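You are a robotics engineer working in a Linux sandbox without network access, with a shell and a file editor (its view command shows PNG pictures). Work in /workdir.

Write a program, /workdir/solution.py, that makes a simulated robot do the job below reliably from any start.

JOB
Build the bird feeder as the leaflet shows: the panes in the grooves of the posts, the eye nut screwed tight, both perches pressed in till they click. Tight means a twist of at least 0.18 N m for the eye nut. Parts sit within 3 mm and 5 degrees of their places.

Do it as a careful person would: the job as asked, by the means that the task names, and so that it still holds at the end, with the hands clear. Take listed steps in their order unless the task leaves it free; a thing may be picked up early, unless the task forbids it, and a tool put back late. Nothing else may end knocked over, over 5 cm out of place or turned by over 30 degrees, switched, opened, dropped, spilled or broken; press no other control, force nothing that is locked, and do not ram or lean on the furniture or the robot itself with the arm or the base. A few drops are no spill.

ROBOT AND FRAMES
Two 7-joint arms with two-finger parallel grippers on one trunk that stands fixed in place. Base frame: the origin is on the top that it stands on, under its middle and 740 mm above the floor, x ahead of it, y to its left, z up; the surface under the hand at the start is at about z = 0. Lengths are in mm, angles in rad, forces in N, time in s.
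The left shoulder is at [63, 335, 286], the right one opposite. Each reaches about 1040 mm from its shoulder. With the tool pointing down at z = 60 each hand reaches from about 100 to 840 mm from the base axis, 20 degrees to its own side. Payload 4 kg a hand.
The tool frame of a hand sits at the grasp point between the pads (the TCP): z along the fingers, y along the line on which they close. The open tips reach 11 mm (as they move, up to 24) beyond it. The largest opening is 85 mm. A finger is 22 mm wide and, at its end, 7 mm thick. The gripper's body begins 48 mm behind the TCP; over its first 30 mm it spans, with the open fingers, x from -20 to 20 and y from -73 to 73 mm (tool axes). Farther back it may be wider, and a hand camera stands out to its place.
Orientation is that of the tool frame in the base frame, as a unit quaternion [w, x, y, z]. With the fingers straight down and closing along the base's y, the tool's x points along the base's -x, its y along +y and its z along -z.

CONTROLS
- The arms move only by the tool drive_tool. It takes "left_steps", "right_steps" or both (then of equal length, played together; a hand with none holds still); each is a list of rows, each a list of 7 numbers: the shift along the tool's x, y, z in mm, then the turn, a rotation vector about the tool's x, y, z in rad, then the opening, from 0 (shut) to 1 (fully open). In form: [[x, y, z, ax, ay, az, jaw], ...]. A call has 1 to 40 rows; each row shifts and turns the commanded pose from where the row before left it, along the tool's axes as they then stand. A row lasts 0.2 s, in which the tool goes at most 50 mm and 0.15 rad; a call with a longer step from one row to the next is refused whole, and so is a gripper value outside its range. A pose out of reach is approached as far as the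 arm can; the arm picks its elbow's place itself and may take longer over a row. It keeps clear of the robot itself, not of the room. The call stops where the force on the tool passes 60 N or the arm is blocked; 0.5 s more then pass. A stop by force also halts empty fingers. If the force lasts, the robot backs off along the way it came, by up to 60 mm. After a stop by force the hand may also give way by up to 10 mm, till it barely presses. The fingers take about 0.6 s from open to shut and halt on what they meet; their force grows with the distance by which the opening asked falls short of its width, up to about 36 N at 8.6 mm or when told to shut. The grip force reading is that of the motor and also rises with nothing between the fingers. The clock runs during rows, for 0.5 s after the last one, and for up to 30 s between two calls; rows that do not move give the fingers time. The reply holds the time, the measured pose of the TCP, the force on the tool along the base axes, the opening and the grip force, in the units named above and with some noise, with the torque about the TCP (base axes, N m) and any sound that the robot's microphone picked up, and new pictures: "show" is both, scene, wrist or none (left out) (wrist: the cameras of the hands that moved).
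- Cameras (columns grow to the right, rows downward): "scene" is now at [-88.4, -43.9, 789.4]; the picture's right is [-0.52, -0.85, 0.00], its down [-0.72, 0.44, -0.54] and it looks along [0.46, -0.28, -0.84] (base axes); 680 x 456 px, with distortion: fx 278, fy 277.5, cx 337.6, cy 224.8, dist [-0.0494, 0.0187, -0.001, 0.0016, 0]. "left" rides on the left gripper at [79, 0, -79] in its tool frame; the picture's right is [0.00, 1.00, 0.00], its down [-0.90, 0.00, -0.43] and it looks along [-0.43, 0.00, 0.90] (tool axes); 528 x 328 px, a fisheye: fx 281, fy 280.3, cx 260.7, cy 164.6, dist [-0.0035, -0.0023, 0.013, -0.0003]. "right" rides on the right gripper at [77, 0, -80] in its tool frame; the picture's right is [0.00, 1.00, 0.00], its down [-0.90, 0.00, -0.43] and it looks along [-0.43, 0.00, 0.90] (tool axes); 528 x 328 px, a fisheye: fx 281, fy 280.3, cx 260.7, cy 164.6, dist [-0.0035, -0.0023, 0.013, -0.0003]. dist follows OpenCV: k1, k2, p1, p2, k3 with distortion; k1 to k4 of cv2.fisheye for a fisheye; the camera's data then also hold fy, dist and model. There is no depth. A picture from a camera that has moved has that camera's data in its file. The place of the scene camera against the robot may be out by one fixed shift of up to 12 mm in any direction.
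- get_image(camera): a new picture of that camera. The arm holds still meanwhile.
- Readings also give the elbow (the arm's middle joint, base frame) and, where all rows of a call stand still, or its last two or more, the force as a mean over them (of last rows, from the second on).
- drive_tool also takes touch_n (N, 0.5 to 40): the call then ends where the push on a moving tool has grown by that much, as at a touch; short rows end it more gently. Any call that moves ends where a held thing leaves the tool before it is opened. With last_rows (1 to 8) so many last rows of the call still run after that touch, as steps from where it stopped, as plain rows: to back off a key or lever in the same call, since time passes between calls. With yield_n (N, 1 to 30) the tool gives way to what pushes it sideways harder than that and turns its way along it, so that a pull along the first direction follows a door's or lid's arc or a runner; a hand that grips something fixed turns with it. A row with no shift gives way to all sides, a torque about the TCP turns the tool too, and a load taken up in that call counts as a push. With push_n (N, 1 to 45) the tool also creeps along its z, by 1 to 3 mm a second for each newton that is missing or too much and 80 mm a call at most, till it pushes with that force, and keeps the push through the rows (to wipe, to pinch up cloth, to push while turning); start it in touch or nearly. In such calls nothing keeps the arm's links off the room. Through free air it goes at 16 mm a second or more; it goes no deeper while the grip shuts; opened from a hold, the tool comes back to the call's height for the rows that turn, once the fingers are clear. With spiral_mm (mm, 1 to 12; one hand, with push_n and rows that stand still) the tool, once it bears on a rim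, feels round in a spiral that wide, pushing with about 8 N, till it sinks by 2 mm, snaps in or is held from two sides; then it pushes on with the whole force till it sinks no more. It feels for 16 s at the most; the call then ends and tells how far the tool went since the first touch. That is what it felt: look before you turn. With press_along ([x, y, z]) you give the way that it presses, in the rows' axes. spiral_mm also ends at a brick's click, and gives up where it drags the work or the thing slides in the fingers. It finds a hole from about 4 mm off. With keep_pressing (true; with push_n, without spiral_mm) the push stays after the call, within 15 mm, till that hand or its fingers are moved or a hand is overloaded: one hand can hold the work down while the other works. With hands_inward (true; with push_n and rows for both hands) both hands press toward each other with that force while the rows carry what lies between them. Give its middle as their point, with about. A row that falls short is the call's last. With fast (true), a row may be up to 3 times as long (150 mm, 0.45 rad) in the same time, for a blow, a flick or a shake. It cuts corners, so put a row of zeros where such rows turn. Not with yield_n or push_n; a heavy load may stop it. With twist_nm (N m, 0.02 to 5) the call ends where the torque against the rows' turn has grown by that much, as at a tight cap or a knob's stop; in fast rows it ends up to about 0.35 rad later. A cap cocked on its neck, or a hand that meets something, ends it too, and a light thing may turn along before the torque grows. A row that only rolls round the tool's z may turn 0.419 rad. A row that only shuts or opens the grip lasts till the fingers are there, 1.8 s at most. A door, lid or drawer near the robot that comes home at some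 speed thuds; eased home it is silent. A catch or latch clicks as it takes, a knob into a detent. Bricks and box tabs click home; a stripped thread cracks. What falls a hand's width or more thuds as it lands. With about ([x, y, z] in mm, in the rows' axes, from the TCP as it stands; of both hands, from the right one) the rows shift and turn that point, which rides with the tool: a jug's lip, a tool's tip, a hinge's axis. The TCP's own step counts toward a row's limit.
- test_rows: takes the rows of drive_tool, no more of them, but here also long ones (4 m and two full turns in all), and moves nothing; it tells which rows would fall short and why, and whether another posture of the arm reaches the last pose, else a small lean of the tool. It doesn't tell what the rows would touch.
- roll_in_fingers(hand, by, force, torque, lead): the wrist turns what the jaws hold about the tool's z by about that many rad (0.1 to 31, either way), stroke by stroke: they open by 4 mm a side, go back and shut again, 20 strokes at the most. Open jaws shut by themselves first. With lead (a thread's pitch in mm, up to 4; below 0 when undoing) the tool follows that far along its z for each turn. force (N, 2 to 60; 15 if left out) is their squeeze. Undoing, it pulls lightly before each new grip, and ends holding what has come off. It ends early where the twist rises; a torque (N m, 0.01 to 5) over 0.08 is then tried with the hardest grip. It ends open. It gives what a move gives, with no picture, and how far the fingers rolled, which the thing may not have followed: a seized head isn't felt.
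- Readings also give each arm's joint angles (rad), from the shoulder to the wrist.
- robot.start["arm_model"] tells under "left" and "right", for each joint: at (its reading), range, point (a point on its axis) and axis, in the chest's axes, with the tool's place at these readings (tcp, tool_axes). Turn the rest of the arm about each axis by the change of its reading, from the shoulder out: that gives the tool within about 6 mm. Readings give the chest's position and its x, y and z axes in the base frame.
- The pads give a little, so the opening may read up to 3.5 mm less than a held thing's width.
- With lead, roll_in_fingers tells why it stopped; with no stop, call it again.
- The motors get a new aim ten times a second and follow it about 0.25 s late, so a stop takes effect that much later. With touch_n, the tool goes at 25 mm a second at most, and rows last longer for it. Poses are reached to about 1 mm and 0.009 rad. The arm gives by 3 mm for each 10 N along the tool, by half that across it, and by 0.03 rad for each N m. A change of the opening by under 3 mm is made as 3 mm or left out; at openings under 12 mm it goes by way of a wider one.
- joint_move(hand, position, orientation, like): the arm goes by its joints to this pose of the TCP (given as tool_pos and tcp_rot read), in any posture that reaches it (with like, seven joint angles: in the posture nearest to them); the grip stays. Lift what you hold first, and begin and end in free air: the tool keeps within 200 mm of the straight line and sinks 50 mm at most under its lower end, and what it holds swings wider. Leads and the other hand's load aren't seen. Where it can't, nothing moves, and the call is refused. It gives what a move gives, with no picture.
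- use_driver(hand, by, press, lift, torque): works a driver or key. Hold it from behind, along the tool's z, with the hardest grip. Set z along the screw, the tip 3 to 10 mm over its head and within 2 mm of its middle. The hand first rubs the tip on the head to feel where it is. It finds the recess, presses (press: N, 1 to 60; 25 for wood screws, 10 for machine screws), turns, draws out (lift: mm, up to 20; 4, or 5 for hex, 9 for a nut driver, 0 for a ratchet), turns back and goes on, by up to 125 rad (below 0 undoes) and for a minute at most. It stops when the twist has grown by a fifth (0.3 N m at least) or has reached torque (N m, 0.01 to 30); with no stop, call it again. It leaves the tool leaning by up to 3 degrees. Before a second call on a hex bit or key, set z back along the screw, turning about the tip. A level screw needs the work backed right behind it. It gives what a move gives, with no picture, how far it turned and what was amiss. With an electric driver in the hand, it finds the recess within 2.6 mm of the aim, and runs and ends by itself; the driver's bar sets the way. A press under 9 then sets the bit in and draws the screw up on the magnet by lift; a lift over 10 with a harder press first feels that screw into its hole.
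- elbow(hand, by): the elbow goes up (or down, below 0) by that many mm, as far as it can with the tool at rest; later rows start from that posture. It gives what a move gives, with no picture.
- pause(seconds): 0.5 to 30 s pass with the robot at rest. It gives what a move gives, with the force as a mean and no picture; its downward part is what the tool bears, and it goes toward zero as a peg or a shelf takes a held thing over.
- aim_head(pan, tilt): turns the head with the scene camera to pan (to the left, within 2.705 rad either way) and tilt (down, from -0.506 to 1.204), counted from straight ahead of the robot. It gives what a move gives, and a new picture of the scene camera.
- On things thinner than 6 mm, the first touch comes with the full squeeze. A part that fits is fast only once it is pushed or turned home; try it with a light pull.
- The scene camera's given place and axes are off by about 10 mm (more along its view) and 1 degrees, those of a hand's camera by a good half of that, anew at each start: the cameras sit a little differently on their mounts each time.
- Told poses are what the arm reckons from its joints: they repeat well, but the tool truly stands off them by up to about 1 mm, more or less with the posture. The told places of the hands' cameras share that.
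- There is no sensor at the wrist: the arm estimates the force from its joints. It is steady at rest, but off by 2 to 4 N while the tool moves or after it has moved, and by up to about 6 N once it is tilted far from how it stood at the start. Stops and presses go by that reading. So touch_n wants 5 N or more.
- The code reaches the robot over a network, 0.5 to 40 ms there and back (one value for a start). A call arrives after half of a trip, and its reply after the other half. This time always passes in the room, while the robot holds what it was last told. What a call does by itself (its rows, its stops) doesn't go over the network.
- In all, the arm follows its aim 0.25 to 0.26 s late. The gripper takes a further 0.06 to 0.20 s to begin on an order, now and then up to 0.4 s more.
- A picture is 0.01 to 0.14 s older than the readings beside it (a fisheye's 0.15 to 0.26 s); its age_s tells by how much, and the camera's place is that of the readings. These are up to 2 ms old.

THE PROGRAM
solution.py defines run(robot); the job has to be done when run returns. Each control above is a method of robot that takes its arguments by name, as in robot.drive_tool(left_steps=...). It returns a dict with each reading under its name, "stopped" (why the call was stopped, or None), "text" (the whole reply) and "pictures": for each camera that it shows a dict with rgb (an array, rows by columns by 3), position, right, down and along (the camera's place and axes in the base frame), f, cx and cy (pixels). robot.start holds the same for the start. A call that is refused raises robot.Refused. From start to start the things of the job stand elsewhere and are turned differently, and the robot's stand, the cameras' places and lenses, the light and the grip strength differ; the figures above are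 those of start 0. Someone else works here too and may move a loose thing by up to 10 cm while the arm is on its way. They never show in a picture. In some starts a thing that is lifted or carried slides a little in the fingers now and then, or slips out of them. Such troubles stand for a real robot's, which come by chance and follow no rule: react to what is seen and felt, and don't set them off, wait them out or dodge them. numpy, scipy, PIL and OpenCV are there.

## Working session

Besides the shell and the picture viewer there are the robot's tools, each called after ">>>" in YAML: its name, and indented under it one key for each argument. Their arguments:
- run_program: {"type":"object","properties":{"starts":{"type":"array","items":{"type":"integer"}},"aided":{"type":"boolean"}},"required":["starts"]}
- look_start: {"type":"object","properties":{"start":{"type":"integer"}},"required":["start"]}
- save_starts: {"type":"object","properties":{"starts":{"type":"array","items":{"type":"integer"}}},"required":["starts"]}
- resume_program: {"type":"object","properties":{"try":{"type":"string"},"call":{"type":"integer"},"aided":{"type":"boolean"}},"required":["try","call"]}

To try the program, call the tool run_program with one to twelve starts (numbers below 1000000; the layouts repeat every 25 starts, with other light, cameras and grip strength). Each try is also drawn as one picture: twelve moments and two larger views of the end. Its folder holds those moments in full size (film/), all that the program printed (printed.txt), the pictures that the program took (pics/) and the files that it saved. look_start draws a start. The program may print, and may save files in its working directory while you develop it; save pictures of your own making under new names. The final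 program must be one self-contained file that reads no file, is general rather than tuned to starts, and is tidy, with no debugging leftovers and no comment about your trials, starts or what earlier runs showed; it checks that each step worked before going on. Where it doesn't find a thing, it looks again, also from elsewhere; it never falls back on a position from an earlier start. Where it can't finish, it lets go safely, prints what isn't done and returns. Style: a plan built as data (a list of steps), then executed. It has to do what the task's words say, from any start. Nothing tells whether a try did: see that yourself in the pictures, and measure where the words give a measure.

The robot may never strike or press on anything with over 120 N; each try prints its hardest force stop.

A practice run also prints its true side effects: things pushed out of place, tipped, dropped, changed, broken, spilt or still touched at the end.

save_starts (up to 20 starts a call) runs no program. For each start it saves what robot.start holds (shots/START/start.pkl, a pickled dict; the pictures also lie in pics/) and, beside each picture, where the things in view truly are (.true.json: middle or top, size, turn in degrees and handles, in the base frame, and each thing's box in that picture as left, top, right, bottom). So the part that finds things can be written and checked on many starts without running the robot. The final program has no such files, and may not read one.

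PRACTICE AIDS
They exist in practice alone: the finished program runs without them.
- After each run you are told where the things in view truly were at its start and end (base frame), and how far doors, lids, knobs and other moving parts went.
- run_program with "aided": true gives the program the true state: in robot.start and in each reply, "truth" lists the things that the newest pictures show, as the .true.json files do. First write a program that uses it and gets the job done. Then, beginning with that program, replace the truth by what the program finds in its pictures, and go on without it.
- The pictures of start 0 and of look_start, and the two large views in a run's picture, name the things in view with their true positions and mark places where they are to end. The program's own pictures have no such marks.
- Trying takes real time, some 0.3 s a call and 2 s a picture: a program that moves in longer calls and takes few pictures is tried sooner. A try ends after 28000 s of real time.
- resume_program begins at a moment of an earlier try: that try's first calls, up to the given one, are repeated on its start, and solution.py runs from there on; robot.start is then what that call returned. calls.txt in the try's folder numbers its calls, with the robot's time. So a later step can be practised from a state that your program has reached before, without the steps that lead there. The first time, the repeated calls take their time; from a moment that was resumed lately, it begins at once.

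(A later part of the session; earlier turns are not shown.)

```bash
cd /workdir && cat src/70_steps.py src/80_plan.py
```

```text
# ---------------------------------------------------------------- the steps

def draw_in(bench):
    """If the far notches or the space over the rod are hardly in reach, eases the floor nearer and squares it, by its rod."""
    find_parts(bench, FLOORS)
    floor = nearest_turn(FLOORS, bench.floor.pose, UPRIGHT)
    strain = max(bench.left.strain(floor @ hold((NOTCH_AT, 15, NOTCH_FLOOR + 40), 90, -55, 40)),
                 bench.right.strain(floor @ hold((0, 0, ROD_TOP + 190), 180)))
    goal = shift(np.clip(MIDDLE[0] - floor[0, 3], -35, 0)) @ floor @ turn("z", np.clip(-heading(floor[:3, 0]), 0, 18))
    note("strain", strain, floor, goal)
    if strain < 0.94 or any(FLOOR.gap(shape, inv(goal) @ pose, 3.0) < 3 for shape, pose in bench.things(bench.floor)):
        return
    arm, grip = bench.use(bench.right), Grip(hold((0, 0, ROD_TOP - 8), 180), 2 * ROD_RADIUS, 30)
    bench.set_fingers(grip.opening)
    bench.travel(backed_off(floor @ grip.pose))
    sight(bench, bench.floor)
    tool = nearest_turn(FLOORS, bench.floor.pose, floor) @ grip.pose
    bench.floor.lost = True
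    try:
        arm.move(tool, step=8.0)
        arm.grip(0)
        if holds(arm, grip):
            arm.move(raised(tool, 4), raised(goal @ grip.pose, 4), goal @ grip.pose, step=3.0)
    finally:
        arm.grip(grip.opening)
        arm.move(backed_off(arm.aim), step=12.0)
    find_parts(bench, FLOORS)
    if apart(FLOORS, goal, bench.floor.pose) > 20:
        raise Trouble("the floor has not come along")


def push_upright(bench, post, axis):
    """Pushes a post upright along one of the floor's axes, with the side of the shut fingers."""
    arm, lean = bench.arm, lean_of(post)
    way, aside = -np.sign(lean[axis]) * bench.floor.pose[:3, axis], lean[1 - axis] * bench.floor.pose[:3, 1 - axis]
    top = apply(bench.floor.pose @ nearest_seat(post), (0, 0, POST_LENGTH + fingertip(0) - 9))
    end = min((upright(top + aside - way * (POST_HALF + 10.7), heading(way) + yaw) for yaw in (0, 180)), key=arm.strain)
    start = shift(*-way * (abs(lean[axis]) + 5)) @ end
    if min(bench.room(tool, 0, bench.fixtures(post), 2.0) for tool in (start, end)) > 1:
        bench.set_fingers(0)
        bench.travel(start)
        bench.shaken = True
        arm.move(end, step=1.5, touch_n=10)
        note("push", axis, lean, arm.force)
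        arm.move(start, raised(start, 20), step=10.0)


def true_up(bench):
    """Sees to it that the posts stand upright, and checks that they and the panes are still in."""
    bench.use(bench.right)
    for tries_left in (3, 2, 1, 0):
        if bench.shaken:
            gauge_posts(bench, sight_from_above(bench, bench.floor.middle))
        bench.shaken = False
        for post, axis in itertools.product(bench.built(POSTS), (0, 1)):
            if post.sure < SURE:
                reject(post)
            if abs(lean_of(post)[axis]) > 1.4 and tries_left:
                push_upright(bench, post, axis)
    for pane in bench.built(PANES):
        if not is_seated(bench, pane):
            reject(pane)


def install(bench, kind, count):
    """Sees to it that so many parts of a kind are in their seats, and before that, all those that they rest on."""
    under = {PANES: [POSTS], ROOFS: [POSTS, PANES]}.get(kind, [])
    for each in filter(bench.loose, under):
        install(bench, each, 4)
    for _ in range(7):
        if bench.load and bench.floor.lost and not bench.load.kind.slender:
            put_back(bench)
        find_parts(bench, kind, RACKS if kind.slender else BOARDS)
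        if bench.unchecked:
            inspect(bench)
        if under and bench.loose(kind) and bench.load is None:
            true_up(bench)
        for part in bench.loose(kind):
            if part is not bench.load and not part.lost and is_seated(bench, part):
                part.seat = inv(bench.floor.pose) @ part.pose
        if len(bench.built(kind)) >= count:
            return
        if bench.load is None:
            take(bench, kind)
        place(bench)
    raise Trouble(f"the {kind.name} is not in yet")


def turn_nut(bench, nut):
    """Screws the nut down in half turns and, once it drags, in small steps. Returns the twist that it took last,
    which is what the reading falls by as the fingers open."""
    arm, grip, axis = bench.arm, NUTS.grips[0], bench.floor.pose[:2, 3]
    yaw, drags, twists = STROKE_END + (heading(nut.pose[:3, 0]) - STROKE_END) % 180, False, [0.0]
    bench.set_fingers(grip.opening)
    bench.travel(upright((*axis, EYE_LEVEL + 30), yaw))
    while twists[-1] < 1.8 * TIGHT and min(twists[-3:]) < 1.25 * TIGHT:
        yaw += 180 * (yaw < STROKE_END + (-20 if drags else 10))
        tool = upright((*axis, EYE_LEVEL), yaw)
        arm.move(tool, step=6.0)
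        arm.move(tool)
        arm.grip(0)
        if not holds(arm, grip) or len(twists) > 45:
            raise Trouble("the eye nut does not get tight")
        stopped = screw(arm, 11, 19) if drags else screw(arm, yaw - STROKE_END, 13, twist_nm=0.25)
        held, yaw = arm.moment[2], arm.posture(arm.pose)[6]
        note("stroke", bool(stopped), yaw, held, arm.pose[:3, 3] - tool[:3, 3], arm.force, arm.gap)
        bench.put(nut, shift(*axis, ROOF_TOP + 1) @ turn("z", yaw))
        arm.grip(grip.opening)
        twists.append(held - arm.moment[2])
        note("twist", twists[-1])
        drags = bool(stopped) or twists[-1] > 0.07
    return twists[-1]


def tighten(bench):
    install(bench, NUTS, 1)
    arm = bench.use(bench.right)
    nut = bench.unchecked = bench.built(NUTS)[0]
    try:
        twist_taken = turn_nut(bench, nut)
    finally:
        arm.grip(NUTS.grips[0].opening)
        arm.move(raised(arm.aim, 35), step=12.0)
    inspect(bench)
    if nut.seat[2, 3] > ROOF_TOP + 2.5:
        raise Trouble("the eye nut binds before it is down")
    print(f"The eye nut took a twist of {twist_taken:.2f} N m.")


def fingertips_on(bench, perch):
    """Picks a hand, and a pose in which its shut fingertips bear on a perch near its middle."""
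    obstacles, best = bench.fixtures(perch), (-np.inf, None)
    for _ in map(bench.use, (bench.left, bench.right)):
        for roll, spin, lean, x in itertools.product((0, 15, -15, 30, -30), spins(2), (0, 30, -30, 42, -42, 55, -55),
                                                     (0, 15, -15, 30, -30)):
            tips = hold((x, 0, PERCH_RADIUS), lean=lean, reach=reach_for(0, 0, lean))
            tool, toll = bench.floor.pose @ nearest_seat(perch) @ spin @ turn("x", roll) @ tips, 0.15 * abs(roll)
            merit = suitability(bench, tool, Grip(tips, 0, 0), obstacles, 10.0, best[0] + toll) - toll
            best = (merit, tool) if merit > best[0] else best
        note("press", bench.arm.side, *best)
        if best[1] is not None:
            return best[1]
    raise Trouble("the fingertips do not get at the perch")


def click_in(bench, count):
    """Presses the perch that lies loose in its notches, harder and harder till it snaps.

    One that does not may lie too far off the middle: it is judged more strictly each time, till it is laid afresh.
    """
    install(bench, PERCHES, count)
    for perch in bench.built(PERCHES):
        if not perch.fast and not bench.snapped:
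            tool, arm = fingertips_on(bench, perch), bench.arm
            bench.set_fingers(0)
            bench.travel(raised(tool, 10))
            bench.unchecked = perch
            arm.move(raised(tool, -5), step=1.5, touch_n=6)
            note("touch", (arm.pose - tool)[:3, 3], arm.force)
            at_rest = arm.force
            for force in (15, 25, 35, 45):
                if not bench.snapped and arm.error(tool) < 5:
                    drift = (arm.pose - tool)[:3, 3] - 0.3 * (arm.force - at_rest)
                    arm.move(shift(*-drift[:2]) @ arm.aim)
                    arm.press(force)
                    note("pressed", force, (arm.pose - tool)[:3, 3], arm.force)
            arm.lift(12)
            if not bench.snapped:
                perch.leeway *= 0.4
                raise Trouble("the perch did not click")
        perch.fast = True
    if bench.unchecked:
        inspect(bench)


def withdraw(bench):
    for arm in (bench.other(bench.arm), bench.arm):
        bench.use(arm)
        bench.park()


def empty_hand(bench):
    """Puts the load back or, failing that, down on whatever is under it."""
    arm = bench.arm
    if bench.load:
        try:
            put_back(bench)
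        except Trouble:
            arm.move(raised(arm.aim, -arm.aim[2, 3]), step=5.0, touch_n=6)
            arm.grip(bench.grip.opening)
            bench.load = None


# ---------------------------------------------------------------- the plan

PLAN = [
    ("move the left hand aside", Bench.park),
    ("find the floor", calibrate),
    ("find the other parts", find_parts),
    ("learn where the left hand's camera sits", calibrate_left),
    ("bring the floor within easy reach", draw_in),
    ("set the seed cone over the rod", install, CONES, 1),
    *((f"set post {count} in its socket", install, POSTS, count) for count in (1, 2, 3, 4)),
    *((f"slide pane {count} into its grooves", install, PANES, count) for count in (1, 2, 3, 4)),
    ("set the roof on", install, ROOFS, 1),
    ("start the eye nut on the rod", install, NUTS, 1),
    ("screw the eye nut tight", tighten),
    ("lay perch 1 in its notches", install, PERCHES, 1),
    ("press perch 1 in", click_in, 1),
    ("lay perch 2 in its notches", install, PERCHES, 2),
    ("press perch 2 in", click_in, 2),
]
PATIENCE = 14       # with the troubles of one step


def carry_out(bench, title, action, *arguments):
    patience = PATIENCE
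    while patience > 0:
        try:
            action(bench, *arguments)
            return True
        except Trouble as trouble:
            print(f"{title}: {trouble}")
            patience, bench.shaken = patience - trouble.weight, True
            if isinstance(trouble, Dropped) and bench.load:
                bench.things()
                bench.load.lost, bench.load, bench.arm.opening = True, None, bench.grip.opening
    return False


def run(robot):
    bench = Bench(robot)
    undone = list(PLAN)
    while undone and carry_out(bench, *undone[0]):
        undone.pop(0)
    carry_out(bench, "set down what the hand holds", empty_hand)
    carry_out(bench, "take the hands away", withdraw)
    print("Not done: " + "; ".join(title for title, *_ in undone) if undone else "The bird feeder is built.")
```

```bash
cd /workdir && cat src/60_handling.py
```

```text
# ---------------------------------------------------------------- taking a part and setting it in

NEARLY = np.array([0.45, 0.45, 0.45, 9.0])      # by so much the axes and the place of like poses differ
SHUT = Grip(UPRIGHT, 0, 0)


def suitability(bench, tool, grip, obstacles, rise, at_least):
    """The room that a grip has at a pose and on its way there, less a toll for an awkward posture."""
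    tool = backed_off(tool, 2.0 * grip.feel)
    strain = max(bench.arm.strain(raised(tool, by)) for by in (0, rise, rise + 100))
    strain = max(strain, bench.arm.strain(backed_off(tool)) - 0.045)
    toll = 8 * max(strain - 0.6, 0) + 0.02 * angle_between(tool[:3, 2], -UP)
    way = [(tool, grip.opening), (tool, grip.width), (backed_off(tool, 20), grip.opening), (backed_off(tool), grip.opening)]
    room = GOOD_ROOM if strain < 0.95 else 0.0
    for pose, gap in way + [(raised(tool, share * rise), grip.width) for share in (0.3, 0.6, 1)]:
        if room > max(at_least + toll, 0.5):
            room = bench.room(pose, gap, obstacles, room)
    return room - toll if room > max(at_least + toll, 0.5) else -np.inf


def best_turn(bench, part, pose, grip, rise, at_least, turns=()):
    """Among the turns of a part that make no difference, the one that suits a grip best: its merit and pose."""
    obstacles, best = bench.fixtures(part), (at_least, None)
    for each in sorted((pose @ spin for spin in turns or part.kind.turns), key=lambda each: (each @ grip.pose)[2, 2]):
        tool = each @ grip.pose
        toll = 2.0 * sum(np.allclose(miss, tool, atol=NEARLY) for miss in part.misses)
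        if tool[2, 2] < 0.1 and toll < 4:
            merit = suitability(bench, tool, grip, obstacles, rise, best[0] + toll) - toll
            best = (merit, each) if merit > best[0] else best
    return best


def best_target(bench, part, grip, targets, at_least=-np.inf):
    """The target that suits a grip best, with its merit."""
    best = (at_least, None)
    for target in targets:
        is_seat = target.base is bench.floor
        for short in np.arange(0, part.kind.slides * is_seat + 1, 6):
            toll, rise = 0.05 * short + target.toll, target.entry + HOVER - short
            if GOOD_ROOM - toll > best[0] < 0.5 * GOOD_ROOM:
                merit, pose = best_turn(bench, part, raised(target.pose, short), grip, rise, best[0] + toll,
                                        part.kind.seat_turns * is_seat)
                if pose is not None:
                    place = target.place @ inv(raised(target.pose, short)) @ pose
                    best = (merit - toll, replace(target, place=place, short=short))
    return best


def unblocked(bench, part, targets):
    """The targets that no other loose part is in the way of."""
    others = [other for other in bench.parts if other.kind.grips and other.seat is None and other is not part and not other.lost]
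    return [target for target in targets
            if all(part.kind.shape.gap(other.kind.shape, inv(raised(target.pose, share * target.entry)) @ other.pose, 1.0) > 0.5
                   for other in others for share in (0, 0.5, 1))]


def seats(bench, part):
    return unblocked(bench, part, free_seats(bench, part.kind))


def homes(bench, part):
    """Places like the one that a part came from, where it can be stood to be taken afresh."""
    kind = part.kind
    if kind.slender:
        places = [place @ spin for place in holders(bench, kind, part) for spin in spins(4 if kind is POSTS else 1)]
        targets = [Target(bench.rack, place, RACK_TOP - place[2, 3]) for place in places]
    else:
        place = shift(-40, 0, BOARD_TOP) if kind is NUTS else inv(bench.board.pose) @ part.home     # the nut came on a peg
        targets = [Target(bench.board, place @ spin, 0.0) for spin in spins({NUTS: 8, ROOFS: 4}.get(kind, 1))]
    return unblocked(bench, part, targets)


def laid(kind, up, spot, bearing):
    """The pose of a part on a spot, with one of its directions up and its head along a bearing."""
    pose = swing(up, UP)
    pose = turn("z", bearing - heading(pose[:3, 0 if kind is PERCHES else 2])) @ pose
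    points = apply(pose, kind.shape.skin)
    return shift(*np.subtract(spot, (*points[:, :2].mean(0), points[:, 2].min()))) @ pose


def leads_on(bench, part, pose, goals):
    """Whether a hand could take a part from a pose to one of some goals."""
    trial, supposed = copy(bench), replace(part, pose=pose, misses=())
    trial.parts, trial.load = [supposed if each is part else each for each in bench.parts], None
    for targets, side in itertools.product(goals, part.kind.hands):
        trial.arm = getattr(bench, side)
        if choose_grip(trial, supposed, targets(trial, supposed), enough=0.0):
            return True
    return False


def lay_bys(bench, part, righted=True):
    """Poses on a free end of the table from which a part can be taken on. It is righted, at least so far that it
    topples into the way in which it lies best, or it is only turned about."""
    kind, spot, up, targets = part.kind, LAY_BYS[bench.arm.side], part.pose[2, :3], []
    rest = max(((lie @ spin)[2, :3] for lie in kind.lies[:1 if righted else None] for spin in spins(24 if kind is CONES else 4)),
               key=lambda way: way @ up)
    slants = sorted({min(share * (kind.topples if righted else 50), angle_between(rest, up)) for share in (0, 0.5, 1)})
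    stands = rest[2] > 0.9 and kind is not PERCHES
    for aside in (0, 40, -40, 80, -80, 130, -130, 180)[:8 if stands else 5]:
        bearing = heading(bench.arm.shoulder - spot) + aside
        pose = laid(kind, rest, spot, bearing)
        if stands or leads_on(bench, part, pose, (homes, seats) if righted else (homes, lay_bys)):
            targets += [Target(None, laid(kind, apply(swing(rest, up, slant), rest), spot, bearing), 0.0, toll=0.02 * slant)
                        for slant in slants]
    there = [target for target in targets if part is not bench.load and apart(kind, target.pose, part.pose) < 12]
    return unblocked(bench, part, sorted((target for target in targets if target not in there), key=lambda target: target.toll))


def turnabouts(bench, part):
    return lay_bys(bench, part, righted=False)


def grips_across(nut):
    """Grips on the two outermost points of the nut as it lies, from all round, where the pads cover both."""
    rims = [circle(NUT_RADIUS, z, 32) for z in (0, NUT_BASE)] + [apply(EYE, circle(EYE_ACROSS / 2, 0, 32))]
    points, ground = apply(nut.pose, np.vstack(rims)), apply(nut.pose, NUT.skin)[:, 2].min()
    for lean, yaw in itertools.product((0, 30, -30, 45, -45, 60, -60), range(0, 360, 10)):
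        way = turn("z", yaw)[:3, 1]
        low, high = sorted(points[np.argsort(points @ way)[[0, -1]]], key=lambda point: point[2])
        width = abs((high - low) @ way)
        tool = hold(low + way * ((high - low) @ way) / 2, yaw, lean) @ by_corner(width, min(low[2] - ground, 5), -lean)
        aside, _, ahead = apply(inv(tool), high)
        if abs(aside) < 10 and ahead < fingertip(width) - 1 and np.linalg.norm(high - low) < 1.08 * width:
            yield Grip(inv(nut.pose) @ tool, width, width + 9, feel=low[2] - ground < 5)


def choose_grip(bench, part, targets, enough=0.5 * GOOD_ROOM):
    """A grip that takes a part and sets it in one of the targets: the grip, the turn of the part that it is meant
    for, and the target."""
    kind, best = part.kind, (-np.inf, None)
    to_seat = any(target.base is bench.floor for target in targets)
    grips = kind.grips if to_seat else [*kind.grips, *kind.spare_grips, *(grips_across(part) if kind is NUTS else ())]
    for grip in grips * bool(targets):
        here, pose = best_turn(bench, part, part.pose, grip, 30.0, best[0] + 0.1)
        if pose is not None:
            there, target = best_target(bench, part, grip, targets, best[0] + 0.1)
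            best = (min(here, there), (grip, pose, target)) if target else best
        if best[0] > enough:
            break
    note("grip", enough, bench.arm.side, best[0], *(best[1] and (grips.index(best[1][0]), best[1][1] @ best[1][0].pose, best[1][2].pose @ best[1][0].pose, best[1][2].short) or ()))
    return best[1]


def look_closely(bench, part, above):
    """Mends the pose of a part from where the hand sets out to grip it or, if that view is flat or poor, from over it.

    A surprise is checked from all round, and a part that has only shown from there is taken as it did.
    A pane in its slot goes by the rack.
    """
    arm, slot, planned = bench.arm, slot_of(bench, part), part.pose
    if slot is not None:
        bench.travel(above)
        sight(bench, bench.rack)
        part.pose = nearest_turn(PANES, bench.rack.pose @ slot, planned)
        return
    tools = []
    for aside in (0, 60, -60, 120, -120):
        over = (looking(part.middle, far, arm.posture(above)[6] + aside, pitch) for pitch in (20, 35) for far in (190, 240, 290))
        tools += itertools.islice(filter(bench.fits, over), len(tools) < 2)
    steep = unit(part.middle - (above @ CAMERA)[:3, 3])[2] < -0.55
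    for tool in [above] + tools if steep else tools + [above]:
        if tool is above or bench.route(arm, tool, 14.0):
            bench.travel(tool)
            views = [arm.picture()]
            if confirm(bench, part, views, ((3, 0.5, 1), [planned])):
                break
    else:
        part.lost = not part.misses or part.sure < PLAIN
        if part.lost:
            raise Trouble(f"the {part.kind.name} is not where it was seen")
    if apart(part.kind, planned, part.pose) > 3.5:
        confirm(bench, part, views + views_round(bench, part.middle, 190), ((2, 1, 1), [planned, part.pose]))


def holds(arm, grip):
    return abs(arm.gap - grip.width) < min(2.5, grip.width / 2)


def let_go(bench):
    arm, part = bench.arm, bench.load
    bench.load, part.fast = None, part.kind is PERCHES and bench.snapped
    arm.grip(bench.grip.opening)
    arm.move(backed_off(arm.aim, 35), step=12.0)


def lift_from_feeder(bench):
    """Lifts the load a little. If the feeder comes along, both are set down again."""
    arm, part, floor, low, seen = bench.arm, bench.load, bench.floor, bench.arm.pose, []
    for height in (0, 14):
        arm.lift(height)
        kind, others = as_built(bench, floor)
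        seen.append(fit(kind.shape, levelled(floor.pose), [arm.picture()], FLAT, others))
    (before, plain), (after, still) = seen
    note("lifted", plain, still, apart(FLOORS, before, after))
    if plain > FAINT and (still < min(0.7 * plain, SURE) or apart(FLOORS, before, after) > 8):
        arm.move(low, step=2.0, touch_n=15)
        let_go(bench)
        part.lost, floor.lost, part.fast = True, True, part.kind is PERCHES
        raise Trouble("the feeder comes along with what is lifted")


def grasp(bench, part, grip, target):
    arm, tool = bench.arm, part.pose @ grip.pose
    if arm.error(backed_off(tool)) > 10:
        bench.travel(backed_off(tool))
    arm.opening = grip.opening
    bench.sounds.clear()
    stopped = arm.move(backed_off(tool, 35), backed_off(tool, 14), step=15.0)
    stopped = stopped or arm.move(backed_off(tool, -3.0 * grip.feel), step=1.5 if grip.feel else 4.0, touch_n=6)
    if stopped and grip.feel:
        arm.move(raised(arm.aim, 1.2))
    elif not stopped and not grip.feel:
        arm.settle(tool)
    if arm.error(tool) < 4.5:
        arm.grip(0)
    note("gripped", arm.gap, untwist(inv(tool) @ arm.pose)[:3])
    if not holds(arm, grip):
        arm.grip(grip.opening)
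        arm.move(backed_off(arm.aim), step=10.0)
        part.lost = True
        raise Trouble(f"the fingers missed the {part.kind.name}")
    between_pads = untwist(inv(arm.pose) @ tool) * (1, 0, 1, 0, 1, 0)
    bench.load, bench.grip, bench.in_hand, bench.target = part, grip, twist(between_pads) @ inv(grip.pose), target
    if part.kind is POSTS:      # it turns till a face lies on each pad
        bench.in_hand = bench.in_hand @ turn("z", wrap(heading(bench.in_hand[1]), 90))
    lifted = raised(arm.aim, 30)
    if at_feeder(bench, part):
        lift_from_feeder(bench)
    part.misses, part.nudges, part.leeway = (), (), 1.0
    arm.move(lifted, step=8.0)


def pick(bench, part, goals):
    """Takes a part up for one of its goals, after a close look at it; False if no grip fits."""
    arm, slot = bench.arm, slot_of(bench, part)
    if slot is not None:
        part.pose = bench.rack.pose @ slot
    for leeway in (5, 5, 8, np.inf):
        choice = choose_grip(bench, part, goals(bench, part))
        if choice is None:
            break
        grip, planned, target = choice
        part.pose, above, wide = planned, backed_off(planned @ grip.pose), max(grip.opening, min(arm.opening, 40))
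        bench.set_fingers(wide if bench.room(above, wide, bench.fixtures(), 10.0) == 10 else grip.opening)
        try:
            look_closely(bench, part, above)
            if apart(part.kind, planned, part.pose) < leeway:
                grasp(bench, part, grip, target)
                return True
        except Trouble:
            part.misses += (part.pose @ grip.pose,)
            raise
    return False


def sides_beside(bench, part):
    """The light things that stand close by a part, each with a frame on its side whose x points at the part.

    The leaflet only counts once, and while it stands where it stood.
    """
    floor, leaflet = bench.floor, bench.leaflet
    x, y, _ = apply(inv(floor.pose), part.middle)
    side = turn("z", 90 * np.sign(y)) @ shift(RAIL_OUT) if abs(y) > RAIL_AT else turn("z", 180 * (x < 0)) @ shift(WALL_OUT)
    movable = not leaflet.fast and apart(LEAFLETS, leaflet.pose, leaflet.home) < 12
    for thing, side in ((leaflet, shift(-14, apply(inv(leaflet.pose), part.middle)[1])), (floor, side)):
        ahead = apply(inv(thing.pose @ side) @ part.pose, part.kind.shape.skin)[:, 0]
        if ahead.mean() > 0 and ahead.min() < 28 and (thing is floor or movable):
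            yield thing, thing.pose @ side


def make_room(bench, part):
    """Eases the feeder or the leaflet away from a part, with the shut fingertips; False if there is no way."""
    arm = bench.arm
    for thing, side in sides_beside(bench, part):
        away, others = shift(*-26 * side[:3, 0]), bench.things(thing, *bench.built() * (thing is bench.floor))
        back = inv(away @ thing.pose)
        if any(thing.kind.shape.gap(shape, back @ pose, 0.0) < 0 for shape, pose in others if pose is not part.pose):
            continue
        for along, lean, camera in itertools.product((0, 25, -25, 50, -50, 80, -80), (45, 60, 30, 10), SIDES):
            tool = side @ hold((3, along, 24), 90 + 90 * camera, camera * lean) @ shift(11 * camera, 0, -fingertip(0))
            ends = (tool, bench.things()), (away @ tool, others)
            if all(suitability(bench, end, SHUT, obstacles, 0.0, 0.0) > 0 for end, obstacles in ends):
                note("shove", away, tool)
                bench.set_fingers(0)
                bench.travel(backed_off(tool, 25))
                bench.put(thing, away @ thing.pose)
                bench.floor.lost, part.lost, thing.fast = True, True, thing is bench.leaflet
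                arm.move(tool, away @ tool, step=3.0, touch_n=25)
                note("shoved", (arm.pose - tool)[:3, 3], arm.force)
                arm.move(backed_off(arm.aim), step=10.0)
                return True
    return False


def ways_out(bench, part):
    """Level shifts that take a part past all else: to where it can be gripped (True), or else a short way (False)."""
    def rooms(way):
        back = inv(shift(*way + 2 * UP) @ part.pose)
        return np.array([part.kind.shape.gap(other, back @ where, 0.0) for other, where in bench.fixtures(part)])

    along = max(part.pose[:2, 0 if part.kind is PERCHES else 2], 0.5 * bench.floor.pose[:2, 0], key=np.linalg.norm)
    ways, least = apply(turn("z", heading(along)), circle(1, 0, 12)), rooms(0 * UP) - 0.7
    ways = sorted(ways, key=lambda way: way @ (bench.floor.middle - part.middle))
    targets = [target for goals in (homes, lay_bys, turnabouts) for target in goals(bench, part)]
    for length in range(10, 151, 10):
        ways = [way for way in ways if all(rooms(length * way) > least) and on_table(part.middle + (length + 60) * way + UP)]
        for way in ways * (length == 20 or length % 30 == 0):
            sure = leads_on(bench, part, shift(*length * way) @ part.pose, [lambda *_: targets])
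            ways = [each for each in ways if each is not way or not sure]
            if sure or length <= 30:
                yield length * way, sure


def fingertips(tilts):
    """Turns of the hand, each placed with the lowest edge of its shut fingertips on the origin."""
    for tilt in tilts:
        for towards, yaw in itertools.product(range(0, 360 if tilt else 1, 30), range(0, 360, 90 if tilt else 30)):
            tool = turn("z", towards) @ turn("y", tilt) @ turn("z", yaw) @ DOWN
            yield tool @ shift(*np.sign(tool[2, :2].round(1)) * (11, 7), -fingertip(0))


def behind(part, way):
    """Poses in which the shut fingertips stand just behind a part, the squarest to a way first."""
    frame = shift(*part.middle[:2]) @ turn("z", heading(way))
    points = apply(inv(frame) @ part.pose, part.kind.shape.skin)
    points = points[np.abs(points[:, 1]) < 12]
    heights = points[points[:, 0] < points[:, 0].min() + 6, 2]
    level = heights.min() + min(0.4 * np.ptp(heights), 5)
    corners = np.vstack([block((-11, 11), (-7, 7), (fingertip(0) - back,)) for back in range(0, 36, 3)])
    for tool in sorted(fingertips((0, 25, 45)), key=lambda tool: np.abs(tool[1, :2]).max() < 0.99):
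        reach = max(x for x, _, z in apply(tool, corners) if z < heights.max() - level + 2)
        yield frame @ shift(points[:, 0].min() - reach - 3, 0, level) @ tool


def on_top(part, _):
    """Poses in which the shut fingertips bear on a part."""
    points = apply(part.pose, part.kind.shape.skin)
    for spot in apply(part.pose, part.kind.handles):
        top = points[np.linalg.norm((points - spot)[:, :2], axis=1) < 6, 2].max(initial=spot[2])
        yield from (shift(*spot[:2], top) @ tool for tool in fingertips((25, 0, 45, 60)))


def nudge(bench, part):
    """Pushes a part into the open with the shut fingertips or, failing that, drags it; False if no way is left to try."""
    arm, obstacles = bench.arm, bench.fixtures(part)
    for sure, stance, way in sorted(((sure, stance, way) for way, sure in ways_out(bench, part) for stance in (behind, on_top)),
                                    key=lambda each: (not each[0], each[1] is on_top)):
        if any(how is stance and np.linalg.norm(part.middle + way - end) < 12 for how, end in part.nudges):
            continue
        for tool in stance(part, way):
            if all(suitability(bench, shift(*share * way) @ tool, SHUT, obstacles, 18.0, 0.0) > 0 for share in (0, 1, 0.6, 0.3)):
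                note("drag", way, tool, stance.__name__, sure)
                bench.set_fingers(0)
                bench.travel(raised(tool, 18))
                part.lost, part.nudges = True, (*part.nudges, (stance, part.middle + way))
                force = float(np.clip(8 + arm.force[2], 4, 14))
                touched = arm.move(raised(tool, -4), step=1.5, touch_n=6)
                if stance is behind:
                    start = raised(arm.aim, 1.2 * bool(touched))
                    arm.move(start, shift(*way + 3 * unit(way)) @ start, step=3.0, touch_n=12)
                else:
                    arm.press(force)
                    arm.press(force, way)
                note("dragged", (arm.pose - tool)[:3, 3], arm.force)
                arm.lift(20)
                return True
    return False


def take(bench, kind):
    """Takes up a loose part for its seat or, if no grip allows that, for a place from which it can be taken afresh.

    A stray part comes first if it lies at the feeder, and last if it lies among the others. If no grip gets at it,
    room is made beside it, or it is nudged out, for the next try.
    """
    parts = [part for part in bench.loose(kind) if not (part.fast or part.lost)]
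    parts.sort(key=lambda part: np.linalg.norm(part.middle - bench.floor.middle))
    strays = [part for part in parts if all(apart(kind, home.pose, part.pose) > 8 for home in homes(bench, part))]
    for part in sorted(parts, key=lambda part: part in strays and not at_feeder(bench, part)):
        for goals, side in itertools.product([seats] + [homes, lay_bys, turnabouts] * (part in strays), kind.hands):
            bench.use(getattr(bench, side))
            if pick(bench, part, goals):
                return
    for part, free, arm in itertools.product(strays, (make_room, nudge), (bench.right, bench.left)):
        bench.use(arm)
        if free(bench, part):
            break
    for part in parts:
        part.lost, part.misses = True, ()
    raise Trouble(f"no grip fits the {kind.name}")


def retarget(bench, *goals):
    """Gives the load the first of some goals that suits the way in which it is held now."""
    grip = replace(bench.grip, pose=inv(bench.in_hand), feel=False)
    targets = (best_target(bench, bench.load, grip, each(bench, bench.load))[1] for each in goals)
    bench.target = next(filter(None, targets), bench.target)


def gauge_load(bench, views):
    """Finds how the load sits in the fingers: nearly as it did, or slid and swung between the pads."""
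    arm, part, shape = bench.arm, bench.load, bench.load.kind.shape
    others, pads = bench.things(part) + [(hand(arm.gap), arm.pose)], arm.pose @ shift(z=15)
    found = [fit(shape, part.pose, views, (0.8, 0.6, 0.8, 0.4, 0.7, 0.4), others, pads)]
    for sunk, swung in itertools.product((0, 9, 18), (0, 11, -11, 22, -22)):
        start = raised(pads, -sunk) @ turn("y", swung) @ inv(pads) @ part.pose
        found.append(fit(shape, start, views, (6, 0.6, 6, 0.4, 6, 0.4), others, pads))
    merits = [support(shape, pose, views, others) - 0.2 * apart(part.kind, pose, part.pose) - (number > 0)
              for number, (pose, _) in enumerate(found)]
    pose, share = found[np.argmax(merits)]
    note("held", part, pose, share, views, merits[0], max(merits[1:]), np.argmax(merits))
    if share >= FAINT:
        slid, bench.in_hand = apart(part.kind, pose, part.pose) > 4, inv(arm.pose) @ pose
        if slid:
            retarget(bench, lambda *_: [bench.target], seats, homes, lay_bys, turnabouts)
    return share >= FAINT


def tops_beside(bench, pane):
    """The tops of the two posts nearest to the pose of a pane, in its frame."""
    posts = sorted((inv(pane) @ part.pose for part in bench.parts if part.kind is POSTS), key=lambda post: np.hypot(*post[:2, 3]))
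    return np.array(sorted(apply(post, (0, 0, POST_LENGTH)).tolist() for post in posts[:2]))


def mouth_of(bench):
    """Where the load should be as it begins to engage: a pane goes by the tops of its two posts."""
    target = bench.target
    pose = raised(target.pose, target.entry)
    if bench.load.kind is PANES and target.base is bench.floor:
        tops = tops_beside(bench, pose)
        pose = pose @ shift(*tops.mean(0)[:2]) @ turn("z", heading(tops[1] - tops[0]))
    return pose


def sight_in(bench):
    """Brings the load just above its target, going by pictures of both. A slender one comes in higher, as it may hang low.

    Any other that does not show there, as when the eave hides it, is gauged higher up.
    """
    arm, part, gauged = bench.arm, bench.load, False
    skin, height = part.kind.shape.skin, HOVER + 10 * part.kind.slender
    for _ in range(5):
        if not holds(arm, bench.grip):
            raise Dropped(f"the {part.kind.name} is no longer between the pads")
        base = bench.target.base
        bench.travel(raised(mouth_of(bench), height) @ inv(bench.in_hand))
        if part.kind.slender and base is bench.floor:
            bench.watch()
        views = sight(bench, base) if base else [arm.picture()]
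        if part.kind is PANES and base is bench.floor:
            gauge_posts(bench, views)
        if gauged or gauge_load(bench, views):
            if np.abs(apply(raised(mouth_of(bench), height), skin) - apply(arm.pose @ bench.in_hand, skin)).max() < 3:
                return True
        elif not bench.target.entry:
            return True
        elif not part.kind.slender:
            aloft = (raised(backed_off(arm.aim, back), up) for back, up in ((120, 50), (120, 0), (0, 120)))
            bench.travel(next(filter(bench.fits, aloft), arm.aim))
            gauged = gauge_load(bench, [arm.picture()])
    return False


def screw(arm, degrees, force, **options):
    """Turns the hand clockwise, bearing down so that the floor does not turn along."""
    rows, rest = int(degrees / 11.5) + 1, [np.zeros(6)] * 2
    return arm.play(rest + [(0, 0, 0, 0, 0, np.radians(degrees) / rows)] * rows + rest, push_n=force, **options)


def lower(bench, aside):
    """Lowers the load into its target by touch; if it does not get there, lifts it out again and says so."""
    arm, kind, target = bench.arm, bench.load.kind, bench.target
    goal, mouth = (pose @ inv(bench.in_hand) for pose in (target.pose, mouth_of(bench) @ shift(*aside)))

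    def height():
        return arm.pose[2, 3] - goal[2, 3]

    arm.move(raised(mouth, 4), step=10.0)
    stopped = arm.move(raised(mouth, -min(7, target.entry - target.short) if target.short else -7), step=1.5, touch_n=6)
    note("entered", bool(stopped), height(), arm.force, aside, untwist(inv(mouth_of(bench)) @ arm.pose @ bench.in_hand)[:3])
    if not target.entry:
        return True
    if kind is NUTS:
        if stopped and abs(height() - target.entry + 1) < 2.5:
            screw(arm, max(arm.posture(arm.pose)[6] - STROKE_END, 30), 8, twist_nm=0.4)
            target.place = inv(bench.floor.pose) @ arm.pose @ bench.in_hand
            return True
    elif stopped and height() > target.entry - 5 and not any(kind.gropes):
        arm.press(8, spiral_mm=3)
        note("spiral", height(), arm.pose[:3, 3] - goal[:3, 3])
        goal = shift(*(arm.pose - goal)[:2, 3]) @ goal
    if height() < target.entry - 3 and kind is not NUTS:
        if height() > target.short + 12:
            arm.move(raised(goal, target.short + 8 * (not target.short)), step=5.0, touch_n=8)
        if not target.short:
            arm.move(raised(goal, -8), step=1.5, touch_n=6)
        if not target.short and height() > 1.2:
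            arm.press(14)
        note("lowered", height(), arm.force)
        if -6 < height() < target.short + {ROOFS: 3, CONES: 120}.get(kind, 8) or kind is PERCHES and bench.snapped:
            return True
        if target.base is bench.floor:
            lift_from_feeder(bench)
    arm.move(shift(*(arm.aim - mouth)[:2, 3]) @ raised(mouth, HOVER), step=12.0)
    return False


def place(bench):
    """Sets the load in its target. If that fails again and again, it is to be set down and taken afresh."""
    part = bench.load
    for way in ((0, 0), (1, 1), (-1, -1), (-1, 1), (1, -1))[:5 if any(part.kind.gropes) else 3]:
        if sight_in(bench) and lower(bench, np.multiply(way, part.kind.gropes)):
            part.pose, part.lost = bench.target.pose, bench.target.base is None
            if bench.target.base is bench.floor:
                part.seat, bench.unchecked = bench.target.place, part
            return let_go(bench)
    retarget(bench, *[homes] * (bench.target.base is bench.floor), lay_bys, turnabouts)
    raise Trouble(f"the {part.kind.name} does not go in")


def put_back(bench):
    retarget(bench, homes, lay_bys, turnabouts)
    place(bench)


def is_seated(bench, part):
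    """Whether a part is as near to a seat as it has to be, with some to spare while it can still be mended.
    A pane that has missed the grooves spreads its posts."""
    if part.kind is PANES and np.ptp(tops_beside(bench, part.pose)[:, 0]) > 2 * SOCKET_AT + 9:
        return False
    offs = [untwist(inv(nearest_turn(part.kind, bench.floor.pose @ seat, part.pose)) @ part.pose) for seat in part.kind.seats]
    return any(np.all(np.abs(off) < spread(part.kind.play) * (1.7 if part.fast else part.leeway)) for off in offs)


def reject(part):
    part.seat, part.lost = None, True
    raise Trouble(f"the {part.kind.name} does not seem to sit as it should")


def inspect(bench):
    """Checks that the part set in last is in its seat; if not, it counts as lost."""
    part = bench.unchecked
    bench.use(bench.right)
    views = sight_from_above(bench, part.middle if part.kind is PERCHES else bench.floor.middle)
    if part.kind is PERCHES:
        gauge_rails(bench, views)
    slacks = (0.7, 1.5) if part.kind.slender else (0.4, 2.0) if part.kind is NUTS else (2.0,)
    trials = [((across, 1.5, 0.5), [part.pose]) for across in slacks]
    seen = confirm(bench, part, views, *trials, enough=FAINT)
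    note("inspected", seen, untwist(inv(nearest_turn(part.kind, nearest_seat(part), part.seat)) @ part.seat) * (1, 1, 1, 57, 57, 57))
    bench.unchecked = None
    if not seen or not is_seated(bench, part):
        reject(part)
    if part.kind is PANES:
        bench.put(part, bench.floor.pose @ nearest_seat(part))
    if part.kind.slender:
        gauge_posts(bench, views)
```

```bash
cd /workdir && cat t61.py; cat src/25_kinds.py | sed -n 1,143p; cat runs/062_start231/pics/371_right.json
```

```text
import json,dev
from mock import *
from PIL import Image
dev.note=lambda *a:None
def pv(p,gap,mount,cast=None):
    j=json.load(open(p+'.json')); j['rgb']=np.array(Image.open(p+'.png').convert('RGB'))
    v=View(j,np.eye(4),gap,mount,table_tone([j]) if cast is None else cast); v.tool=v.told@inv(CAMERA); v.j=j; return v
D='runs/059_start214/pics/'
R=[p[:-4] for p in sorted(glob.glob(D+'*_right.png'))]
mount=np.zeros(6)
V=[pv(p,85,mount) for p in R[1:9]]; cast=table_tone([v.j for v in V[:3]]); V=[pv(p,85,mount,cast) for p in R[1:9]]
P=shift(504,-190,0)@turn('z',-1)
seen=[fit(FLOOR,P,[v],(9,9,9,.8,.8,.8))[0] for v in V]
P,sh=fit_mount(FLOOR,P,V,(10,10,.1,.05,.05,4),[],seen); print(P[:3,3],sh,mount)
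for n in (508,528,546,566,588,609):
  out=[]
  for mode in (0,1):
   for x0 in (0,):
    v=pv(D+'%d_right'%n,38,mount,cast)
    b=Bench(R0); b.put(b.floor,shift(505.3,-190,0)@turn('z',-1.7))
    for k in (POSTS,PANES,ROOFS,CONES,NUTS,PERCHES):
        for p,s in zip(b.loose(k),k.seats): p.seat=s; p.lost=False
    b.put(b.floor,b.floor.pose); b.put(b.leaflet,shift(345,-238))
    part=min(b.built(PERCHES),key=lambda p:p.pose[0,3]); b.arm.picture=lambda: v
    views=sight(b,b.floor)
    if mode: gauge_rails(b,views)
    o=b.things(part)
    if not mode: prof=[round(support(PERCH,part.pose@shift(x),views,o),1) for x in np.arange(-1,5.1,.5)]
    confirm(b,part,views,((2.0,1.5,0.5),[part.pose]),enough=FAINT)
    if not mode: prof=[round(support(PERCH,part.pose@shift(x),views,o),1) for x in np.arange(-2,4.1,.5)]
    out.append(untwist(inv(nearest_turn(part.kind, nearest_seat(part), part.seat)) @ part.seat)[:3])
  print(n,*out,np.array(prof))


# ---------------------------------------------------------------- how each part is held and where it belongs

def spins(count, axis="z"):
    return [turn(axis, 360 * k / count) for k in range(count)]


def upended(height):
    return shift(z=height) @ turn("y", 180)


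@dataclass(eq=False)
class Grip:
    pose: np.ndarray        # of the tool, on the part
    width: float            # between the pads
    opening: float          # of the fingers on their way in and out
    feel: bool = False      # the fingertips go down till they touch what the part lies on


def hold(place, yaw=0.0, lean=0.0, reach=0.0):
    """The tool's pose on a part. It leans towards its camera, and the place lies so far beyond the TCP."""
    return shift(*place) @ turn("z", yaw) @ turn("y", -lean) @ DOWN @ shift(z=-reach)


def reach_for(width, depth, slant):
    """The reach at which slanting fingers end so far under a place."""
    slant = np.radians(slant)
    return fingertip(width) - (depth - 11 * abs(np.sin(slant))) / np.cos(slant)


def by_corner(width, depth, slant):
    """The shift of the tool that puts the lower corners of slanting pads on a place, ending so far under it."""
    sine, cosine = abs(np.sin(np.radians(slant))), np.cos(np.radians(slant))
    aside = max(11 - depth / (sine + cosine), 0) * np.clip(slant / 19, -1, 1)
    return shift(aside, 0, (depth - (11 - abs(aside)) * sine) / cosine - fingertip(width))


def lying_grips(heights, yaws, leans, width, opening, depth, feel=False, dip=0.0):
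    """Grips for a part that lies on its side with its head dipping by so much, with the camera either way."""
    return [Grip(hold((0, 0, z), yaw, side * lean) @ by_corner(width, depth, side * (90 - lean + dip)), width, opening, feel)
            for lean, side, z, yaw in itertools.product(leans, SIDES, heights, yaws)]


def rim_grips(*ways, opening=16.0):
    """Grips on the faces of a pane, each given as the lean and the x and z at which the fingertips end."""
    return [Grip(hold((side * x, 0, z), 0, side * lean, fingertip(PANE_THICK)), PANE_THICK, opening)
            for lean, x, z in ways for side in SIDES]


def bar_grips(leans, places, depths):
    """Grips across a perch."""
    return [Grip(hold((x, 0, 0), lean=lean) @ by_corner(2 * PERCH_RADIUS, depth, -lean), 2 * PERCH_RADIUS, 20)
            for lean, x, depth in itertools.product(leans, places, depths)]


@dataclass(eq=False)
class Kind:
    name: str
    shape: Shape
    turns: list             # turns that leave it as it was
    round_about: tuple = (0, 0, 0)  # the axis about which no turn of it shows
    twins: list = ()        # turns that leave it nearly as it was
    lies: list = ()         # ways in which it can come to rest, the best first
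    topples: float = 50.0   # from how far off the best of them it falls into it
    grips: list = ()        # the best first; a thing with none is not lifted
    spare_grips: list = ()  # these only serve to stand it up again
    handles: list = ()      # places by which it can be dragged
    seats: list = ()        # poses in the floor's frame
    seat_turns: list = ()   # if given, it is set in only in these of its turns
    play: tuple = (2.5, 2.5, 2.5, 4, 4, 4)  # how far off a seat it may be, along and about its own axes
    entry: float = 0.0      # how far above its seat it begins to engage
    gropes: tuple = (0, 0)  # if a spiral would drag the work, it is tried so far aside instead
    slides: float = 0.0     # from how far above its seat it slides home by itself
    slender: bool = False   # the hand's own camera does not show well enough how it is held
    hands: tuple = ("right", "left")


QUARTERS, UPRIGHT, PRONE = (180, 270, 0, 90), np.eye(4), turn("x", 90)
ROOF_AT, ROOF_TOP, NUT_AT = 127.0, 195.0, 197.0

FLOORS = Kind("floor", FLOOR, spins(2))
RACKS = Kind("board with the rack", RACK, spins(1), twins=spins(2)[1:])
BOARDS = Kind("plain board", BOARD, spins(2))
LEAFLETS = Kind("leaflet", LEAFLET, spins(1))
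CONES = Kind(
    "seed cone", CONE, spins(24), round_about=(0, 0, 1), lies=[UPRIGHT, turn("x", 118), turn("x", 118)],
    grips=[Grip(hold((0, 0, 39.5), lean=45, reach=12), 2 * NECK_RADIUS, 34)],
    spare_grips=[Grip(hold((0, 0, 39.5), lean=lean, reach=12), 2 * NECK_RADIUS, 34) for lean in (0, -35)]
    + lying_grips([33], [0], (100, 85, 115, 70), 2 * NECK_RADIUS, 28, 7, dip=29)
    + lying_grips([CONE_RIM / 2], [0], (105, 90, 120, 75, 140, 160), 2 * CONE_RADIUS, 72, 12, dip=29),
    handles=[(0, 0, 25)],
    seats=[shift(z=DECK)], play=(2.5, 2.5, 2.5, 4, 4, 180), entry=ROD_TOP - DECK, slides=120)
POSTS = Kind(
    "post", POST, spins(1), lies=[PRONE, PRONE, UPRIGHT],
    twins=[*spins(4)[1:], *(upended(POST_LENGTH + TENON) @ spin for spin in spins(4)), shift(z=TENON), shift(z=-TENON)],
    grips=[Grip(hold((0, 0, 123), yaw), 2 * POST_HALF, 34) for yaw in QUARTERS]
    + lying_grips((121, 104, 84), QUARTERS, (45, 60, 75, 90), 2 * POST_HALF, 28, 6.5),
    spare_grips=lying_grips((64, 44, 24), QUARTERS, (90, 65, 115, 45, 135), 2 * POST_HALF, 28, 6.5)
    + lying_grips((121, 96, 74), QUARTERS, (115, 135), 2 * POST_HALF, 28, 6.5)
    + lying_grips((24,), QUARTERS, (160,), 2 * POST_HALF, 28, 12)
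    + lying_grips((70, 95, 45, 121, 24), [yaw for yaw in range(0, 360, 22) if 10 < yaw % 90 < 80], (90, 60, 120),
                  2 * POST_HALF, 30, 2),
    handles=[(0, 0, z) for z in (65, 25, 105)],
    seats=[spin @ shift(-SOCKET_AT, -SOCKET_AT, DECK - TENON) for spin in spins(4)], entry=TENON,
    slender=True, hands=("right",))
PANES = Kind(
    "pane", PANE, spins(2) + [upended(PANE_HEIGHT) @ spin for spin in spins(2)], lies=[PRONE, PRONE, UPRIGHT],
    grips=[Grip(hold((x, 0, 110)), PANE_THICK, 22) for x in (-22, 22)]
    + rim_grips((0, 0, 86), (30, -20, 84), (30, 10, 86), (55, -22, 84))
    + lying_grips((80, 62), [90], (60, 75, 90), 2 * PANE_HALF, 85, 0.5, feel=True),
    spare_grips=lying_grips((50, 70, 85), [90], (90, 70, 110), 2 * PANE_HALF, 85, 0.5, feel=True)
    + rim_grips(*itertools.product((90, 55, 125), [-26], (50, 82)))
    + lying_grips((50, 80), (79, 101), (90, 65, 115), 2 * PANE_HALF - 1, 85, 8, feel=True)
    + rim_grips(*itertools.product(range(-30, 121, 15), [-28], [91]), (15, -15, 89), (75, -32, 70), opening=12.5),
    handles=[(x, 0, z) for x in (0, -28, 28) for z in (50, 12, 88)],
    seats=[spin @ shift(0, -SOCKET_AT, DECK + SILL) for spin in spins(4)], seat_turns=spins(2),
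    entry=POST_LENGTH - TENON - SILL, gropes=(0, 0.6), slides=65, slender=True, hands=("right",))
ROOFS = Kind(
    "roof", ROOF, spins(4), lies=[UPRIGHT, UPRIGHT, turn("x", 140)],
    grips=[Grip(hold((0, 0, 72)), 2 * KNOB_HALF, 52)],
    spare_grips=[Grip(hold((0, 0, 57), lean=lean, reach=reach_for(2 * KNOB_HALF, 9, lean)), 2 * KNOB_HALF, 52)
                 for lean in (25, -25)]
    + [Grip(shift(x, ROOF_HALF - 14, 12) @ turn("x", 80) @ turn("z", yaw) @ shift(z=-fingertip(13)), 13, 30)
       for x in (0, 35, -35) for yaw in (0, 180)],
    handles=circle(70, 10, 4), seats=[shift(z=ROOF_AT)], seat_turns=spins(2), entry=ROD_TOP - ROOF_AT)
NUTS = Kind(
    "eye nut", NUT, spins(2), lies=[UPRIGHT, turn("x", 105), turn("y", 82)], topples=12.0,
    grips=[Grip(hold((0, 0, 40)), 2 * EYE_WIRE, 38)],
    spare_grips=lying_grips([EYE_AT + 4], [0], (45, 60, 82), 2 * EYE_WIRE, 20, 9, dip=-8)
    + lying_grips([EYE_AT], [90], (65, 55, 75), EYE_ACROSS, 37, 2.5, feel=True, dip=14)
    + lying_grips([NUT_BASE / 2], [90], (104, 76, 132, 58, 150), 2 * NUT_RADIUS, 29, 6, dip=14)
    + lying_grips([NUT_BASE / 2], range(0, 180, 15), (104, 76, 132, 58, 150), 2 * NUT_RADIUS, 27, 3, dip=14),
    handles=[(x, 0, EYE_AT + 1) for x in (0, -4, 4, -9, 9)],
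    seats=[shift(z=NUT_AT) @ turn("z", 120)], seat_turns=spins(1), play=(2.5, 2.5, 7, 6, 6, 180),
    entry=ROD_TOP - NUT_AT, gropes=(1.5, 0.4))
PERCHES = Kind(
    "perch", PERCH, [a @ b for a in spins(2) for b in spins(24, "x")], round_about=(1, 0, 0), lies=[UPRIGHT],
    grips=bar_grips((0, -42, -55, 42, 55, -30, 30), (0, 15, -15, 30, -30), (7, 3)),
    spare_grips=bar_grips((0, 25, -25, 50, -50, 75, -75), (50, -50, 72, -72), (3,)),
    handles=[(x, 0, 0) for x in (0, -40, 40, -70, 70)],
    seats=[spin @ shift(NOTCH_AT, 0, NOTCH_FLOOR + PERCH_RADIUS) @ turn("z", 90) for spin in spins(2)],
    play=(2.0, 3.5, 3.5, 180, 4, 4), entry=11.0, slides=6.0, hands=("left", "right"))
{"position": [562.7, -281.6, 336.4], "right": [-0.7943, -0.6075, -0.0001], "down": [-0.5486, 0.7173, 0.4298], "along": [-0.2611, 0.3414, -0.9029], "f": 281.0, "cx": 260.7, "cy": 164.6, "fy": 280.3, "dist": [-0.0035, -0.0023, 0.013, -0.0003], "model": "fisheye", "age_s": 0.234}
```

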